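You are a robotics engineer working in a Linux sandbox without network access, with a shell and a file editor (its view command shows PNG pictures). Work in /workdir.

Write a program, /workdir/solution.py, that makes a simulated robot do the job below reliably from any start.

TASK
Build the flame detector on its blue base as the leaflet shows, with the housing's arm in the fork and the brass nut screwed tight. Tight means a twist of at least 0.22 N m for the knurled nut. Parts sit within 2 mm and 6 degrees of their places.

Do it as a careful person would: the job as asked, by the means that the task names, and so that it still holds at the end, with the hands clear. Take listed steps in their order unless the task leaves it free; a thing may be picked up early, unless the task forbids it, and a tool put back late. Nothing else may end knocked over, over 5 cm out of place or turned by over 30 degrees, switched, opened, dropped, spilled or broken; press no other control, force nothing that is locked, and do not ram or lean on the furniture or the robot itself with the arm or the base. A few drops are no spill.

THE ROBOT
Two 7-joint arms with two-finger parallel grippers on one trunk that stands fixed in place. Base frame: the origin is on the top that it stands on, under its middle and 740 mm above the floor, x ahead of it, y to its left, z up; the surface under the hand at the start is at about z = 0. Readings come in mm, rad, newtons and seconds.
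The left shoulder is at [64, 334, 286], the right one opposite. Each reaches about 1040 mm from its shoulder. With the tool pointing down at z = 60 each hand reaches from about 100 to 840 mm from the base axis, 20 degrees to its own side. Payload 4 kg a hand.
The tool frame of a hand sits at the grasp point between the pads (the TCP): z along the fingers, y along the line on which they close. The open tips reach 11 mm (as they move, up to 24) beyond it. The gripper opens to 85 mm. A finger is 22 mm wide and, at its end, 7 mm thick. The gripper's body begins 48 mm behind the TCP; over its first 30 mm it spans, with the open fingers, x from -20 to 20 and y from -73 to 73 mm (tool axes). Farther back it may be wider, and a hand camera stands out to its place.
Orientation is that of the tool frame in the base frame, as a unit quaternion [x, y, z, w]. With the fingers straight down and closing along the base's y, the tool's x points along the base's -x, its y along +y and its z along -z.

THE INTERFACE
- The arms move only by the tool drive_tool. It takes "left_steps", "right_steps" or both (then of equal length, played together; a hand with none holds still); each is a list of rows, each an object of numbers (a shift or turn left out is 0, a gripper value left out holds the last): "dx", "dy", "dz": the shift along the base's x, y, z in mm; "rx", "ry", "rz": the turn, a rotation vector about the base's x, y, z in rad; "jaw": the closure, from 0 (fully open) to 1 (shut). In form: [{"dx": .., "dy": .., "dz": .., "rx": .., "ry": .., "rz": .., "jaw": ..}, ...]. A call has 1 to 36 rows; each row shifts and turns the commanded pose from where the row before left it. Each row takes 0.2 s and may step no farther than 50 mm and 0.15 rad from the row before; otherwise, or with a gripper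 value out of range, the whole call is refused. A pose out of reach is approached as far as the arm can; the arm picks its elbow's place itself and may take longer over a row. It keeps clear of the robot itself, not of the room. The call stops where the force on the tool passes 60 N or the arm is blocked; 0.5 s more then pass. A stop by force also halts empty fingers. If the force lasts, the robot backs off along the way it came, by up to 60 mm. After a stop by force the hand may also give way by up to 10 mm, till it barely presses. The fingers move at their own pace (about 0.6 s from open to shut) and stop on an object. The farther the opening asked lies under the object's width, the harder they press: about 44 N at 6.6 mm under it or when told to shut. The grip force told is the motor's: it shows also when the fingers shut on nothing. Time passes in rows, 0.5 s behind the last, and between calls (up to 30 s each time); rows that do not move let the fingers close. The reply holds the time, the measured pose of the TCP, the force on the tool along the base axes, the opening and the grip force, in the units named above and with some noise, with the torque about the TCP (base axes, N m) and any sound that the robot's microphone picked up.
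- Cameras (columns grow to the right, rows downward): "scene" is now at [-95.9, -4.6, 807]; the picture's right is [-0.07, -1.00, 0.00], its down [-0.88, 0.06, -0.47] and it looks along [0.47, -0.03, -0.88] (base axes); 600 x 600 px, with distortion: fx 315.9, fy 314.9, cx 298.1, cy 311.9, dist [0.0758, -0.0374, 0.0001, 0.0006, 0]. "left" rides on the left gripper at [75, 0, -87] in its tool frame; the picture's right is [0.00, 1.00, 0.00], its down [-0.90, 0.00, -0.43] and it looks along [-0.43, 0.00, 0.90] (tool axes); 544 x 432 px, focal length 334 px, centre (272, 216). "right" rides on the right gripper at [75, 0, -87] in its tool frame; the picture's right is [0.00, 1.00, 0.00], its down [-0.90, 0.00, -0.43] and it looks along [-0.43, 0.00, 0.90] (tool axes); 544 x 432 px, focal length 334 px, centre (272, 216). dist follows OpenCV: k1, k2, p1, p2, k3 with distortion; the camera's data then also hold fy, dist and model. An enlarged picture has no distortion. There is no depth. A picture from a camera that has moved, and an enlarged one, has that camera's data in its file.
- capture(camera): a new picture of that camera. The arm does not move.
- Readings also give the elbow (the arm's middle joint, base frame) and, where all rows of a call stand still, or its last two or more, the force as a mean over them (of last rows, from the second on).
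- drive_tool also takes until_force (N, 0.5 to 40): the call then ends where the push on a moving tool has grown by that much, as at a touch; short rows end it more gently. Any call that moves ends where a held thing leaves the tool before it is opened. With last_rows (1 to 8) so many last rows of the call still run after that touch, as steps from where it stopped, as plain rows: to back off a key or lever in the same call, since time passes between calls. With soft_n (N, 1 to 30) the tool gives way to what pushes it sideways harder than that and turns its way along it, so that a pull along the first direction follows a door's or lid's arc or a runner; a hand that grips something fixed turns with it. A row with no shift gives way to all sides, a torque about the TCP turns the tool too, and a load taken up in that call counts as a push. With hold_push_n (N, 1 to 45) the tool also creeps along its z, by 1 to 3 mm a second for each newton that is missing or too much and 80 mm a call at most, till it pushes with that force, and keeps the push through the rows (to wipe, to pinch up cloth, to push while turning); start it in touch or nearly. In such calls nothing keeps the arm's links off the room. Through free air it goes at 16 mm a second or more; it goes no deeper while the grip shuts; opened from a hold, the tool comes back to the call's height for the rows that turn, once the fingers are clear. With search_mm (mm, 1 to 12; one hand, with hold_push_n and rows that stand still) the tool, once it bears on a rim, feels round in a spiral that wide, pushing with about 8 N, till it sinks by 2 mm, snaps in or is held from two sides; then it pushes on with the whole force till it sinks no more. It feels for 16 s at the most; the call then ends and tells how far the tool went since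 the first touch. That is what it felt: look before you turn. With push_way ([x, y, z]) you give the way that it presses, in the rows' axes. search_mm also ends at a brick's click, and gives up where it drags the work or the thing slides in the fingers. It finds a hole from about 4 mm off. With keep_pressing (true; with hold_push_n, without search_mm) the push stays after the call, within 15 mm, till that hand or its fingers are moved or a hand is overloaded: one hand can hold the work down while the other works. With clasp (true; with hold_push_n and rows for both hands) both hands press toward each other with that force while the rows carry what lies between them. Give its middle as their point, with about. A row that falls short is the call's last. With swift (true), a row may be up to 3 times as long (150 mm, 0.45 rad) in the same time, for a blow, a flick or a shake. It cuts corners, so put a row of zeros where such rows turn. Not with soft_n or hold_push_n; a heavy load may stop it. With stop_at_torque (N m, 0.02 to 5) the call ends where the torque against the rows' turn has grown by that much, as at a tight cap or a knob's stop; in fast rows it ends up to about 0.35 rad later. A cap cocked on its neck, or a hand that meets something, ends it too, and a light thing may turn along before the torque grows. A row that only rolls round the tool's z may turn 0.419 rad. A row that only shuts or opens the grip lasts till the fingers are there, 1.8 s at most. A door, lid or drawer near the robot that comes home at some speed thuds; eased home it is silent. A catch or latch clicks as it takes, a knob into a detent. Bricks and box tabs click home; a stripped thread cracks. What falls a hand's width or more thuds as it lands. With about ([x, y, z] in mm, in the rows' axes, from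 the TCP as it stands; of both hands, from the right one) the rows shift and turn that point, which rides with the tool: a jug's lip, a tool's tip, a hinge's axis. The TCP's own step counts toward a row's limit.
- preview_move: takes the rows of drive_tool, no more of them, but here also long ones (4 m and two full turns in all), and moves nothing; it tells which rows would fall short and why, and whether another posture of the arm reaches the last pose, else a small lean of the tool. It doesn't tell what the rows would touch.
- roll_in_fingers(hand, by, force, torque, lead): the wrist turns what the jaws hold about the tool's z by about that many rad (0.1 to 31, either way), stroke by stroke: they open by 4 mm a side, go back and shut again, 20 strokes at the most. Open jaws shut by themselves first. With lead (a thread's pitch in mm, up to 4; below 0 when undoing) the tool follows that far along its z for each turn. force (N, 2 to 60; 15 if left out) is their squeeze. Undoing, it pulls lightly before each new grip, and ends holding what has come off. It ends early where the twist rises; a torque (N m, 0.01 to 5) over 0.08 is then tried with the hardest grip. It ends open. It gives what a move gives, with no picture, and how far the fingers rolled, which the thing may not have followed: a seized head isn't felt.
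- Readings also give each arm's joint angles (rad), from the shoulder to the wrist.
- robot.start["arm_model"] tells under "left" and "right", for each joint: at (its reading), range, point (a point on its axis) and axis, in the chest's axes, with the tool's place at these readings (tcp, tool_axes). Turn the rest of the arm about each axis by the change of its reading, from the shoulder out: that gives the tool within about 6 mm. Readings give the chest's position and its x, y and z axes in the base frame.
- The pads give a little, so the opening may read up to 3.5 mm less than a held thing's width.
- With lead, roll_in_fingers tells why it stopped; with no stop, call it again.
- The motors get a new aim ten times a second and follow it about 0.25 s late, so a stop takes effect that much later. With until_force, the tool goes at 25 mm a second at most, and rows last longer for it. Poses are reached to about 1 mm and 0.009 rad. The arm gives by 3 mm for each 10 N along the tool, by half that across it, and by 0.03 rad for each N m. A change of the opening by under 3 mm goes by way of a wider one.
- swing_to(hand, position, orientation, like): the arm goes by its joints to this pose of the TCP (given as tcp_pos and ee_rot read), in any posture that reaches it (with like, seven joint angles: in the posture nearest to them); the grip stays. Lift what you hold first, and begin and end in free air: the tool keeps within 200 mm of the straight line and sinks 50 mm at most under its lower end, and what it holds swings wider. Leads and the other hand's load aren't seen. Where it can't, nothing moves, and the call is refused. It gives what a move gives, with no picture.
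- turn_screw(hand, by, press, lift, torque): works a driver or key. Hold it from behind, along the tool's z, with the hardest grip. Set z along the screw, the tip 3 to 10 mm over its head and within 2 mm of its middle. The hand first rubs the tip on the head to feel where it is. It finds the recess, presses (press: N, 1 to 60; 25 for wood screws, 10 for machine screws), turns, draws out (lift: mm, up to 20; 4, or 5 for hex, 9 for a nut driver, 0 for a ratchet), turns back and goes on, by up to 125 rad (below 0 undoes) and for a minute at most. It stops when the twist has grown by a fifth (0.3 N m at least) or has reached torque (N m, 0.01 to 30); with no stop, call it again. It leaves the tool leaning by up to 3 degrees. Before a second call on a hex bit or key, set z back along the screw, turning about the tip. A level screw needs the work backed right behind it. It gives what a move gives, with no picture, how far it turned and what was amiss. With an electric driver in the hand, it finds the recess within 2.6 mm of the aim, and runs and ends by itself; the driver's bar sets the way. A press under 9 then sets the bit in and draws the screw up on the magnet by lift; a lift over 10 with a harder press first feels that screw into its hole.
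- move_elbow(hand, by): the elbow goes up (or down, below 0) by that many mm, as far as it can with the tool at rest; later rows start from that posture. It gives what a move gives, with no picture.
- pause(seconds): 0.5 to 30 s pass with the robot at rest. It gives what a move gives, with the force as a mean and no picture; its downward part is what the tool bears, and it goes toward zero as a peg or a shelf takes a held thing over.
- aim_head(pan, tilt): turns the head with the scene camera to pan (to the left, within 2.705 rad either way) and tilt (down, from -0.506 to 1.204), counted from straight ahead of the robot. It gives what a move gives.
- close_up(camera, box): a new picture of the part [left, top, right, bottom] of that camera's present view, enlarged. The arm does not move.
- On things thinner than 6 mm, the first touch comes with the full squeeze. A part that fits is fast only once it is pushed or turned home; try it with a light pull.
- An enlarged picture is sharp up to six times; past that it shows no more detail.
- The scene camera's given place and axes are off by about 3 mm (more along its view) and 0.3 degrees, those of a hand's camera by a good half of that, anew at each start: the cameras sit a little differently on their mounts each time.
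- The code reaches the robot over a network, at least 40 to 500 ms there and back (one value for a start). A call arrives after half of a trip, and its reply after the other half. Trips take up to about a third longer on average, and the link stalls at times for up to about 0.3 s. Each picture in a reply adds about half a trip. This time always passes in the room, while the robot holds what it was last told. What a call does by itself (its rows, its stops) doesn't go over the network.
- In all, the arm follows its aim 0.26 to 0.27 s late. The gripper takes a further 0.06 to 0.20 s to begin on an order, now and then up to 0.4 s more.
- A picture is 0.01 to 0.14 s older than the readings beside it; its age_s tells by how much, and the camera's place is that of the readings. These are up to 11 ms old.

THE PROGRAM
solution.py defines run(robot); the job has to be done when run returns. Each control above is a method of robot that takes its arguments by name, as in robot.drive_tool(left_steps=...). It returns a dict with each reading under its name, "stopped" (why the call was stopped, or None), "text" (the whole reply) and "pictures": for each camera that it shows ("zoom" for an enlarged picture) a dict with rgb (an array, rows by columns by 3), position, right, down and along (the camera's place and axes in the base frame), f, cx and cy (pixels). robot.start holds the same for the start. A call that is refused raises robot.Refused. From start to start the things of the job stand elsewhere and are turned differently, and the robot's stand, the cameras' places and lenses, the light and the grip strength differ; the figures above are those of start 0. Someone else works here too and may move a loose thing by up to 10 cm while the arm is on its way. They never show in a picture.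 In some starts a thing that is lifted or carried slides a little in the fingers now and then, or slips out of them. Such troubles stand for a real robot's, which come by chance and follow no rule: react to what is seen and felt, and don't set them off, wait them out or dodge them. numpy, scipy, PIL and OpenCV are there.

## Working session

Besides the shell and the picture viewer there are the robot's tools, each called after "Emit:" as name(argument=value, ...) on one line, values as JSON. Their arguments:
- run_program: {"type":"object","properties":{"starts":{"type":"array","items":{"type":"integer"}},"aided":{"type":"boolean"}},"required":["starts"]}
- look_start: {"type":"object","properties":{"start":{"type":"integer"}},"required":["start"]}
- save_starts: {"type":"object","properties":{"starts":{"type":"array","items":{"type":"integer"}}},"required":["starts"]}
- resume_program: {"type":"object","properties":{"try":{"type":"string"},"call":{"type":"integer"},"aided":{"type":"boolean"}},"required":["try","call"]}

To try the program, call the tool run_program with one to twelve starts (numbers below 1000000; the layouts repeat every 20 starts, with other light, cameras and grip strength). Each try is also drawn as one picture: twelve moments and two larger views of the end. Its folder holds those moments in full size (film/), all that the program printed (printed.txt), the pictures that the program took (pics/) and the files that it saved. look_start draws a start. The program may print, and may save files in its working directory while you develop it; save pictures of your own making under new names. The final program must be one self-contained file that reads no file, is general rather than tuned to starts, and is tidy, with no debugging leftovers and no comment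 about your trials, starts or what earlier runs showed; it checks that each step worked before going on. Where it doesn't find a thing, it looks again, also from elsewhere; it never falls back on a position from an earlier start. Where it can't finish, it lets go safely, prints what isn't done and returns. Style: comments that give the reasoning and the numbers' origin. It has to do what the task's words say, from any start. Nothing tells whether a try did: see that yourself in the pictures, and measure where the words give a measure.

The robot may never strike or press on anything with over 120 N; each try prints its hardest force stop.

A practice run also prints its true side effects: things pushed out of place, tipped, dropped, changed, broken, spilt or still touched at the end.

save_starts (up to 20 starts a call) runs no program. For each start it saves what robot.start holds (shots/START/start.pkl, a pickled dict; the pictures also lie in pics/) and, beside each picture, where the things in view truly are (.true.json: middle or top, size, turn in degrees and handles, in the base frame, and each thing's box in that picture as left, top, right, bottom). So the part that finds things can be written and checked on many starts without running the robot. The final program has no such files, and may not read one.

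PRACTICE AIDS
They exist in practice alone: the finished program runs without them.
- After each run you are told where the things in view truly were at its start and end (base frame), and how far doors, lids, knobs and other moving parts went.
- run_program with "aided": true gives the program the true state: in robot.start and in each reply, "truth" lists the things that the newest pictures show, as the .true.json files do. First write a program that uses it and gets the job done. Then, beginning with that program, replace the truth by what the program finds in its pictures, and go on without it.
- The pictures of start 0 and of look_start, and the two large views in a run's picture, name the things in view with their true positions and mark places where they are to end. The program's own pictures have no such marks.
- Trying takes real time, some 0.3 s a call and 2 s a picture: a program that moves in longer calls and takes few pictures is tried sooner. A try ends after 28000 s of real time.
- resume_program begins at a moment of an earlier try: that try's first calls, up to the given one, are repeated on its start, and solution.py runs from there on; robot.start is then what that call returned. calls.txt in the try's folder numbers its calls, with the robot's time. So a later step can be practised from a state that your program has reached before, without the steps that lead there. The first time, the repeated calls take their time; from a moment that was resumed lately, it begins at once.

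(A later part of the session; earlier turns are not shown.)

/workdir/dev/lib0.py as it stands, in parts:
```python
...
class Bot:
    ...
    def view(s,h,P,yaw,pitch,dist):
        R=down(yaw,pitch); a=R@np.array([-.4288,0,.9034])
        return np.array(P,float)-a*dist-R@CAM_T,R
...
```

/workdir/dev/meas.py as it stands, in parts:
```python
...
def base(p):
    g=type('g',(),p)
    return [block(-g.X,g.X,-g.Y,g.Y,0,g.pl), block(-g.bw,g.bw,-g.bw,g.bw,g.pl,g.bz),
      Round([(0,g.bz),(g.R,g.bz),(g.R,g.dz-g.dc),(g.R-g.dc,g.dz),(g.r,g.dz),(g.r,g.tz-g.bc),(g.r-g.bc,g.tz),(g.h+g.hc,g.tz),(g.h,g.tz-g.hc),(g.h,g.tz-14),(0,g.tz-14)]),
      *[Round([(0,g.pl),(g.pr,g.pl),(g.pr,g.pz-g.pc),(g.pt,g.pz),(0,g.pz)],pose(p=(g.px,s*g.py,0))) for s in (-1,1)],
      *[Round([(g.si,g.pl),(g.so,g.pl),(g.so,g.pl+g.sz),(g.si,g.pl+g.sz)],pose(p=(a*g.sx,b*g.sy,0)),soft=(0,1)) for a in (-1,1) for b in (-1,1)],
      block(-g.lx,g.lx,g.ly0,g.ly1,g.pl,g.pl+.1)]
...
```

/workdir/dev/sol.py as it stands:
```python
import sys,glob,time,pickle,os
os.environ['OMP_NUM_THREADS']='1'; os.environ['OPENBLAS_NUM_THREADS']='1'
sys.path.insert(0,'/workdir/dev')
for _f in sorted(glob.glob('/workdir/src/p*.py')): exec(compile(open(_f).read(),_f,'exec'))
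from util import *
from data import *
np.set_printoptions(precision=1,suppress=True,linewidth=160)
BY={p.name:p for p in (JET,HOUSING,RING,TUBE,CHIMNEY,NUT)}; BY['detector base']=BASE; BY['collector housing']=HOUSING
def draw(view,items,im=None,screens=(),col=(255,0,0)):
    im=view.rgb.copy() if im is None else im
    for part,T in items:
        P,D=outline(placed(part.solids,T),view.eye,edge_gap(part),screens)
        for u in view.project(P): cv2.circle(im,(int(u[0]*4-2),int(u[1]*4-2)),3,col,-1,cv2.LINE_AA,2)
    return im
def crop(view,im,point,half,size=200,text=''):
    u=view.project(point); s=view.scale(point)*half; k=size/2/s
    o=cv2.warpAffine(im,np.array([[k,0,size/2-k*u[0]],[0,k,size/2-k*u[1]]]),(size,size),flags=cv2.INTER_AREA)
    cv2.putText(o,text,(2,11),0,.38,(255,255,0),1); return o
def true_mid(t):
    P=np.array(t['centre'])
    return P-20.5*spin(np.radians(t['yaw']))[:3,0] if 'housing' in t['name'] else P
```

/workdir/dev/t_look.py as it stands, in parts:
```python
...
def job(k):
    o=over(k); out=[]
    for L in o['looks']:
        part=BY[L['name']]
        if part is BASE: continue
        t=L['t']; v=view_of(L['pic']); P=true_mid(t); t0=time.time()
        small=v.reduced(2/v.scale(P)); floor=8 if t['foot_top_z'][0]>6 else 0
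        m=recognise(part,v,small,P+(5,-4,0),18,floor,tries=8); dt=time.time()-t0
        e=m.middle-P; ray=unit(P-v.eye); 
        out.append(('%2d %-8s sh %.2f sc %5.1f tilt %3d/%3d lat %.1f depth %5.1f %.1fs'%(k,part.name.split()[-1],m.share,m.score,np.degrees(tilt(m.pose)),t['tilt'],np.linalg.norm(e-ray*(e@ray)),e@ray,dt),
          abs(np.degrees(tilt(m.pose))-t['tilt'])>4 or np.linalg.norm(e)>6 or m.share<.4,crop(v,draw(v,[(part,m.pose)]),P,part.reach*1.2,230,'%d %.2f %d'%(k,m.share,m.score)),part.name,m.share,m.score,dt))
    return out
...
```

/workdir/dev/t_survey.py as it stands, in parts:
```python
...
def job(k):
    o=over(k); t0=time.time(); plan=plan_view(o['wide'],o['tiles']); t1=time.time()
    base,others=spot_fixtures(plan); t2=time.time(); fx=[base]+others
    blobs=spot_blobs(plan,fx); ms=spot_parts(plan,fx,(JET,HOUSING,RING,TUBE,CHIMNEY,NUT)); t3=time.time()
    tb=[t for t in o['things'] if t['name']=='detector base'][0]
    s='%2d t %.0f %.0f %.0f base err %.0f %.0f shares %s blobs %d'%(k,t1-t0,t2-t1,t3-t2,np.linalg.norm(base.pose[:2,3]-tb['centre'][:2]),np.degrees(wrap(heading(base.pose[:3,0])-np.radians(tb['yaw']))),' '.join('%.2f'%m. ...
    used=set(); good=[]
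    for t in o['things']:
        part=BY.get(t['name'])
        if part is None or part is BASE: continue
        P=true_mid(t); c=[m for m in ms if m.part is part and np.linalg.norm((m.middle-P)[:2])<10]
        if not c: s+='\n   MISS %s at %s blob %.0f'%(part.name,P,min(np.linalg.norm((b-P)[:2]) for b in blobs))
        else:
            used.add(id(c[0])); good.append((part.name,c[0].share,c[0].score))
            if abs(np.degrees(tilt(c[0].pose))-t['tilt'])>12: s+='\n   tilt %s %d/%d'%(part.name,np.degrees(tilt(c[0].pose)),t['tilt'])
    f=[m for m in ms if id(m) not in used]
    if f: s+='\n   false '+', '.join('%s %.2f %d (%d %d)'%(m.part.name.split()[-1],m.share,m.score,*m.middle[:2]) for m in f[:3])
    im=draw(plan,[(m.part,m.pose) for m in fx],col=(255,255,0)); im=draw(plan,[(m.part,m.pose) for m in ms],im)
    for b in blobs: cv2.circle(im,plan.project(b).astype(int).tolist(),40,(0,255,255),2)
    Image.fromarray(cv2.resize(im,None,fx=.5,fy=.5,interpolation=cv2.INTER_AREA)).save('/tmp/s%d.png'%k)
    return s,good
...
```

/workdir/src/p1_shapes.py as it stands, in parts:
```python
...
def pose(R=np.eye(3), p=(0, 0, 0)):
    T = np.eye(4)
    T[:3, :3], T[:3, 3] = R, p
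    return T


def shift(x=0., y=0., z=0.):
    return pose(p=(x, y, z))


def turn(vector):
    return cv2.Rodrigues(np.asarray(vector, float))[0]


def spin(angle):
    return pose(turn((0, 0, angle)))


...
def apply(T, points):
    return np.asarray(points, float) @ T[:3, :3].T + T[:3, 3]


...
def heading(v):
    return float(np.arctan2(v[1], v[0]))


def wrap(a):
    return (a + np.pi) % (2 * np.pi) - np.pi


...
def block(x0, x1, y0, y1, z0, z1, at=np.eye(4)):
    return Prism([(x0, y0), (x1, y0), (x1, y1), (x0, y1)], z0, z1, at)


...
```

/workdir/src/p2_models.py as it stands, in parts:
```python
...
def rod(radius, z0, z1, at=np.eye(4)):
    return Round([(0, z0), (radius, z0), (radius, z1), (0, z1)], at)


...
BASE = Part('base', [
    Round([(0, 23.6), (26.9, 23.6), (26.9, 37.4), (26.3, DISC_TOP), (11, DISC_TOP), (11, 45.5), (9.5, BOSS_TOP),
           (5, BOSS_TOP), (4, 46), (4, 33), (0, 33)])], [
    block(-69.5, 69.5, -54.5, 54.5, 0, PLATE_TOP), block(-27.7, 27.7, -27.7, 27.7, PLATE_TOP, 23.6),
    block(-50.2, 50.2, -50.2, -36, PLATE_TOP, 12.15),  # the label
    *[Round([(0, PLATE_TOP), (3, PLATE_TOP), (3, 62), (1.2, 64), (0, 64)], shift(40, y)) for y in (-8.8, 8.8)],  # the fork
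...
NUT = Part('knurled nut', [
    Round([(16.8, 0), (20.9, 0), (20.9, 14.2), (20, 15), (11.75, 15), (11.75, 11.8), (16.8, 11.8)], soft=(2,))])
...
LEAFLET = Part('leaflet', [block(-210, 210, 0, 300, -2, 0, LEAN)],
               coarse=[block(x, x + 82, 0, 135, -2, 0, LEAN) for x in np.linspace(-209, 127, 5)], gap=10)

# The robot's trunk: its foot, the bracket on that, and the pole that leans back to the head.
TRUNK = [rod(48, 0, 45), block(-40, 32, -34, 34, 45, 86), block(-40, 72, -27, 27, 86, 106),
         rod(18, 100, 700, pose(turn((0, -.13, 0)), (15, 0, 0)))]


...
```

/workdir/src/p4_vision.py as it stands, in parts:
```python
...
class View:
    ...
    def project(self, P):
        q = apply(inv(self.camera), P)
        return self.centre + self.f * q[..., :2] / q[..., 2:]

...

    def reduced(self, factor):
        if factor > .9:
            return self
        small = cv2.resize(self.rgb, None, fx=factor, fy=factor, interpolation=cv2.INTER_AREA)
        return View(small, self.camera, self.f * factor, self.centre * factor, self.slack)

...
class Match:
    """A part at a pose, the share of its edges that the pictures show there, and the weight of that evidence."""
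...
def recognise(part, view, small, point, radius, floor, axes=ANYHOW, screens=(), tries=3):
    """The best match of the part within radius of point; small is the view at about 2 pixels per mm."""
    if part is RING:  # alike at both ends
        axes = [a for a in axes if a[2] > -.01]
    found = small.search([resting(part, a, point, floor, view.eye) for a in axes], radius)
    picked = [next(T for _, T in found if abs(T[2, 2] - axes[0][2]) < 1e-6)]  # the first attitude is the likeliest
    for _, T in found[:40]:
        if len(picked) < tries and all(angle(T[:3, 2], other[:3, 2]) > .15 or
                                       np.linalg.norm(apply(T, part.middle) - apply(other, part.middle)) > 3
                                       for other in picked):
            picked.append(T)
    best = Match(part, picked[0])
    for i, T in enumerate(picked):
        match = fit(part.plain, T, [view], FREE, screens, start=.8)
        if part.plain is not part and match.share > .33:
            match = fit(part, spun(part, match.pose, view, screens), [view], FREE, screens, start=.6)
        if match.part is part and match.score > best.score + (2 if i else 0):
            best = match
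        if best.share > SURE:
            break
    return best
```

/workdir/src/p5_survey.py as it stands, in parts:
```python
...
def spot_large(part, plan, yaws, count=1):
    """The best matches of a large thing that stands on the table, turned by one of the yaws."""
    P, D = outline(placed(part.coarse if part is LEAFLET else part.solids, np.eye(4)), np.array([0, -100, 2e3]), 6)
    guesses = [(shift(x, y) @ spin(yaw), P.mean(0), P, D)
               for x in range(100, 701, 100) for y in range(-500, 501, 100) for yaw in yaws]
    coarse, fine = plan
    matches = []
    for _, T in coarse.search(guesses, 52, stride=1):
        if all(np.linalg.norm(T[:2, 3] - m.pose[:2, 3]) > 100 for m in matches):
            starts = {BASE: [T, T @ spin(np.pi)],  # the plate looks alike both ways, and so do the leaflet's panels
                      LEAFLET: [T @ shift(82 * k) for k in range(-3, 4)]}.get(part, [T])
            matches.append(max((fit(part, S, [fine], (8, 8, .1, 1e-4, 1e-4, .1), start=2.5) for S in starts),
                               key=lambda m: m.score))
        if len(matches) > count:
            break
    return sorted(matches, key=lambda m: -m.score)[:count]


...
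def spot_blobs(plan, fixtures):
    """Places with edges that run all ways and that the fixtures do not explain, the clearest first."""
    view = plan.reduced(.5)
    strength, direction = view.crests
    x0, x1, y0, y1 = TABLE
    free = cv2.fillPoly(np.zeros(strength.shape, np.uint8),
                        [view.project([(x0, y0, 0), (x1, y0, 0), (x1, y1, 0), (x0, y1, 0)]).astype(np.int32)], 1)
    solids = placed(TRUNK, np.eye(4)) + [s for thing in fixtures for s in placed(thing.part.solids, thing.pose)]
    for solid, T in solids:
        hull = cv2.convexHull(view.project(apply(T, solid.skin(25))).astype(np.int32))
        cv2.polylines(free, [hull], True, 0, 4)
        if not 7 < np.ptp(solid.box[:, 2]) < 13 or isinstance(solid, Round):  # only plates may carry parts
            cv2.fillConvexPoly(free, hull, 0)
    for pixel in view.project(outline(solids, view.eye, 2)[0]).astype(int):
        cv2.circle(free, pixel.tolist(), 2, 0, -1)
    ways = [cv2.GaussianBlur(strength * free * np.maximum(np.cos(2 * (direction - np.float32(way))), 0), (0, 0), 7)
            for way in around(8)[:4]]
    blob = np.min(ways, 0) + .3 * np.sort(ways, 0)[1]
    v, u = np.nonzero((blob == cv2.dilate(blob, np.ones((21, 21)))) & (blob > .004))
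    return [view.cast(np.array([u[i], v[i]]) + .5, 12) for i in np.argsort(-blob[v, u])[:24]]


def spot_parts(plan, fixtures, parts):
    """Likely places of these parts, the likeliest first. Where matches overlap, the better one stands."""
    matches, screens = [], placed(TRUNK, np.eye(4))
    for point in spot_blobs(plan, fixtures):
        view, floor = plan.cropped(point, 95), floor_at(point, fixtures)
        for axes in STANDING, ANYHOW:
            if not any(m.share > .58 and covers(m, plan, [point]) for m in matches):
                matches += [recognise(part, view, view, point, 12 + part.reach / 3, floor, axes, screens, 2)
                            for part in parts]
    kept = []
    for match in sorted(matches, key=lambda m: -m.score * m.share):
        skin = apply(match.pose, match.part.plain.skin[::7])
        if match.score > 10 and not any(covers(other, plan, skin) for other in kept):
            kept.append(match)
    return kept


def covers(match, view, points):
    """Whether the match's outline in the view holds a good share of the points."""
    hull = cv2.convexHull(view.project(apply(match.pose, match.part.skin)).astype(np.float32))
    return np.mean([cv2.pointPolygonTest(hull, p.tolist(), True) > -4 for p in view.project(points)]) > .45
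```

View /workdir/m.png

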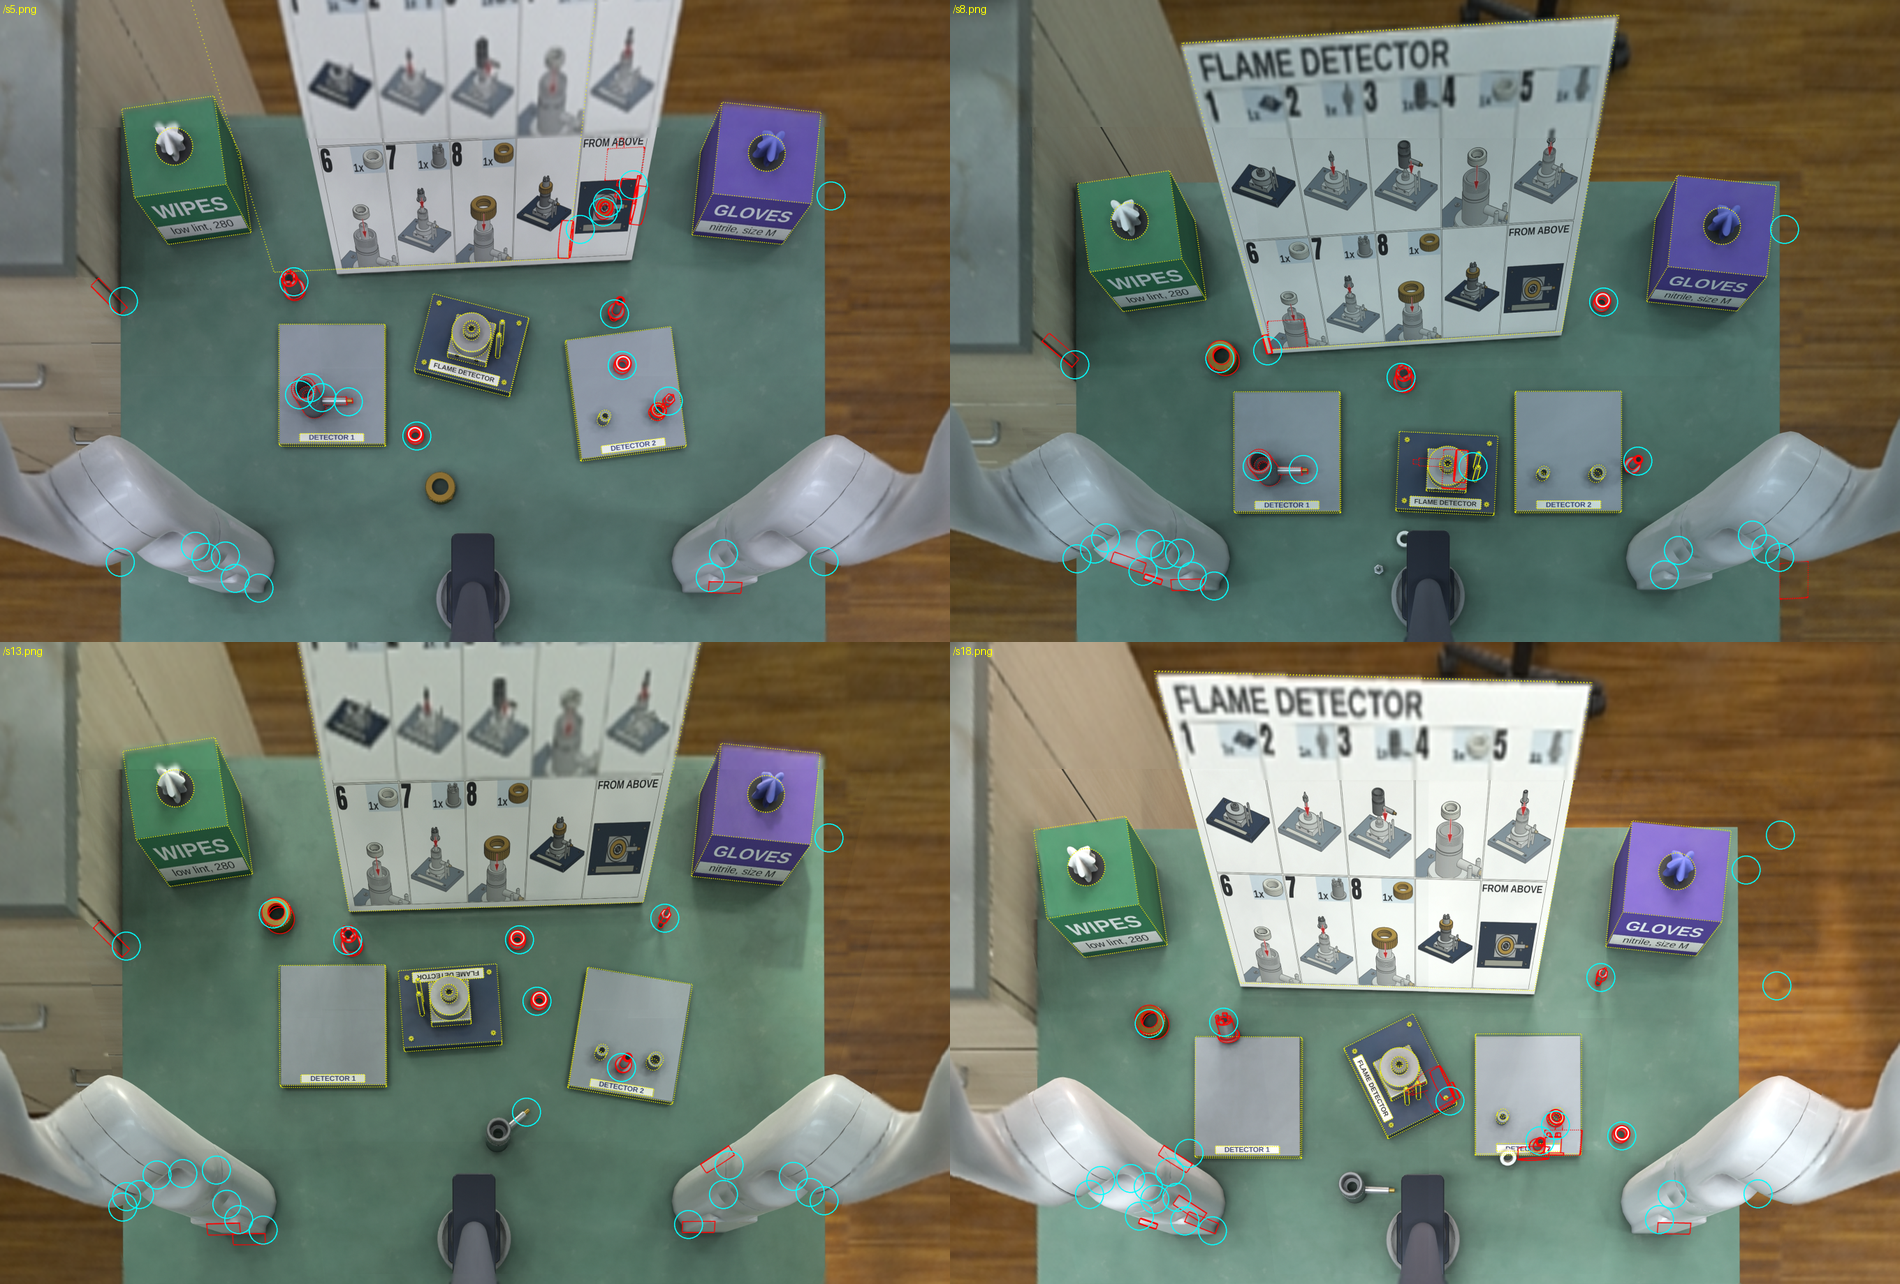

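```bash
cd /workdir; python3 - <<'E'
s=open('src/p2_models.py').read()
s=s.replace("""# The robot's trunk: its foot, the bracket on that, and the pole that leans back to the head.
TRUNK = [rod(48, 0, 45), block(-40, 32, -34, 34, 45, 86), block(-40, 72, -27, 27, 86, 106),
         rod(18, 100, 700, pose(turn((0, -.13, 0)), (15, 0, 0)))]
""","""# The robot's trunk: its foot and the bracket on that, the arms' feet, and the pole that leans back to the head.
TRUNK = [rod(48, 0, 45), block(-40, 32, -34, 34, 45, 86), block(-40, 72, -27, 27, 86, 106),
         *[rod(50, 0, 340, shift(60, y)) for y in (-332, 332)]]
POLE = rod(18, 100, 700, pose(turn((0, -.13, 0)), (15, 0, 0)))
""")
open('src/p2_models.py','w').write(s)
s=open('src/p5_survey.py').read()
s=s.replace("""            starts = {BASE: [T, T @ spin(np.pi)],  # the plate looks alike both ways, and so do the leaflet's panels
                      LEAFLET: [T @ shift(82 * k) for k in range(-3, 4)]}.get(part, [T])
""","""            starts = [T, T @ spin(np.pi)] if part is BASE else [T]  # its plate looks alike both ways
            if part is LEAFLET:  # its panels look alike, but only the right place is pale all over
                starts = [max((T @ shift(82 * k) for k in range(-4, 5)),
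                              key=lambda S: coarse.colours(apply(S, part.skin)).min(1).mean())]
""")
s=s.replace("blob > .004","blob > .006")
s=s.replace("""    kept = []
    for match in sorted(matches, key=lambda m: -m.score * m.share):
        skin = apply(match.pose, match.part.plain.skin[::7])
        if match.score > 10 and not any(covers(other, plan, skin) for other in kept):
            kept.append(match)
    return kept
""","""    clear, doubtful = [], []
    for match in sorted((m for m in matches if m.score > 10), key=lambda m: -m.score * m.share):
        skin = apply(match.pose, match.part.plain.skin[::7])
        (doubtful if match.share < .45 or any(covers(other, plan, skin) for other in clear) else clear).append(match)
    return clear, doubtful
""").replace("floor, axes, screens, 2)","floor, axes, screens, 3)")
s=s.replace('''"""Likely places of these parts, the likeliest first. Where matches overlap, the better one stands."""''','''"""Clear and doubtful matches of these parts, the best first. Where two overlap, the worse is doubtful."""''')
open('src/p5_survey.py','w').write(s)
s=open('src/p4_vision.py').read()
s=s.replace('''    def reduced(self''','''    def colours(self, P):
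        u, v = np.clip(self.project(P), 0, self.size - 1).astype(int).T
        return self.rgb[v, u].astype(float)

    def reduced(self''')
s=s.replace('''    best = Match(part, picked[0])
    for i, T in enumerate(picked):
''','''    best = Match(part, picked[0])
    for i, T in enumerate(picked):
        red, _, blue = view.colours(apply(T, part.plain.skin)).T
        if (np.mean(red > 1.5 * blue + 5) > .3) != (part is NUT):  # only the nut is mostly brass
            continue
''')
open('src/p4_vision.py','w').write(s)
s=open('dev/t_survey.py').read()
s=s.replace("ms=spot_parts(","ms,db=spot_parts(").replace("min(np.linalg.norm((b-P)[:2]) for b in blobs))","min(np.linalg.norm((b-P)[:2]) for b in blobs))+str([(round(m.share,2),int(m.score)) for m in db if m.part is part and np.linalg.norm((m.middle-P)[:2])<10])")
s=s.replace("P=true_mid(t);","P=true_mid(t)+np.r_[base.pose[:2,3]-tb['centre'][:2],0];").replace("f[:3]","f[:2]").replace("if id(m) not in used]","if id(m) not in used and m.score>30]")
s=s.replace("'%2d t %.0f %.0f %.0f base err %.0f %.0f shares %s blobs %d'%(k,t1-t0,t2-t1,t3-t2,np.linalg.norm(base.pose[:2,3]-tb['centre'][:2]),np.degrees(wrap(heading(base.pose[:3,0])-np.radians(tb['yaw']))),' '.join('%.2f'%m.share for m in fx),len(blobs))","'%2d t %.0f leaflet %.2f blobs %d'%(k,t3-t0,fx[1].share,len(blobs))").replace("'\\n   ","' | ")
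open('dev/t_survey.py','w').write(s)
E
python3 dev/t_look.py | head -5; time python3 dev/t_survey.py
```

```text
 1 jet      sh 0.72 sc  48.0 tilt   0/  0 lat 2.0 depth   7.2 0.1s
 3 housing  sh 0.00 sc -99.0 tilt   0/  0 lat 19.1 depth  -2.4 0.3s
 6 tube     sh 0.28 sc  -8.6 tilt  74/  0 lat 21.6 depth  -0.5 0.2s
11 tube     sh 0.78 sc  95.8 tilt   0/  0 lat 2.9 depth   5.3 0.1s
castle chimney share [74.  75.6 79.3 83.4] score [133.1 145.7 161.4 173.5] t 0.3
 0 t 26 leaflet 0.53 blobs 24 | false housing 0.57 33 (26 -301)
 1 t 29 leaflet 0.39 blobs 24 | false ring 0.49 40 (181 -190), ring 0.47 32 (124 -201)
 2 t 17 leaflet 0.69 blobs 24 | false tube 0.49 32 (196 261), nut 0.45 34 (471 -457)
 3 t 19 leaflet 0.58 blobs 24
 4 t 19 leaflet 0.43 blobs 24 | false housing 0.83 36 (150 414)
 5 t 21 leaflet 0.31 blobs 24
 6 t 31 leaflet 0.28 blobs 24 | MISS insulator ring at [110.9 -64.1   4. ] blob 5[(np.float64(0.52), 56), (np.float64(0.52), 56)] | false tube 0.61 64 (106 -63), ring 0.46 30 (224 -300)
 7 t 25 leaflet 0.68 blobs 24 | false nut 0.47 37 (449 -446), nut 0.46 32 (533 -427)
 8 t 25 leaflet 0.50 blobs 24 | false ring 0.49 45 (177 -242), housing 0.48 39 (174 -41)
 9 t 19 leaflet 0.53 blobs 24 | false housing 0.45 34 (221 457)
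10 t 28 leaflet 0.54 blobs 24
11 t 30 leaflet 0.42 blobs 24 | MISS insulator ring at [97.7 83.9  4. ] blob 5[(np.float64(0.52), 58), (np.float64(0.5), 50)] | false tube 0.62 68 (94 81), housing 0.52 40 (380 -158)
12 t 19 leaflet 0.54 blobs 24
13 t 23 leaflet 0.64 blobs 24 | false nut 0.50 41 (483 -478), housing 0.47 39 (494 -205)
14 t 19 leaflet 0.46 blobs 24 | MISS insulator ring at [ 158.7 -119.1    4. ] blob 5[(np.float64(0.51), 53), (np.float64(0.51), 53)] | false tube 0.64 61 (154 -118), ring 0.55 35 (334 -97)
15 t 26 leaflet 0.63 blobs 24 | false tube 0.46 33 (212 -287)
16 t 27 leaflet 0.64 blobs 24 | false ring 0.55 51 (155 -120), housing 0.69 33 (81 -4)
17 t 18 leaflet 0.58 blobs 24 | false nut 0.51 41 (551 -485)
18 t 29 leaflet 0.55 blobs 24 | false housing 0.61 40 (26 -315), ring 0.50 47 (173 -184)
19 t 17 leaflet 0.49 blobs 24 | false housing 0.58 70 (506 -98), nut 0.46 34 (404 -404)
castle chimney share [54.9 63.3 68.7 72.6] score [ 90.7 126.2 139.4 160.3]
collector tube share [45.2 53.8 66.9 77.9] score [30.9 47.  80.2 94.2]
flame jet share [56.1 62.3 70.6 86.7] score [34.5 35.4 57.5 82.2]
housing share [49.8 51.9 57.6 64.6] score [ 96.6  99.8 138.9 186.5]
insulator ring share [54.4 56.  60.1 70.2] score [ 36.   65.4  79.3 104.5]
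knurled nut share [57.1 61.1 72.8 83.8] score [ 80.4  99.1 144.  162.7]
real	3m59.827s
user	7m49.466s
sys	0m4.843s
```

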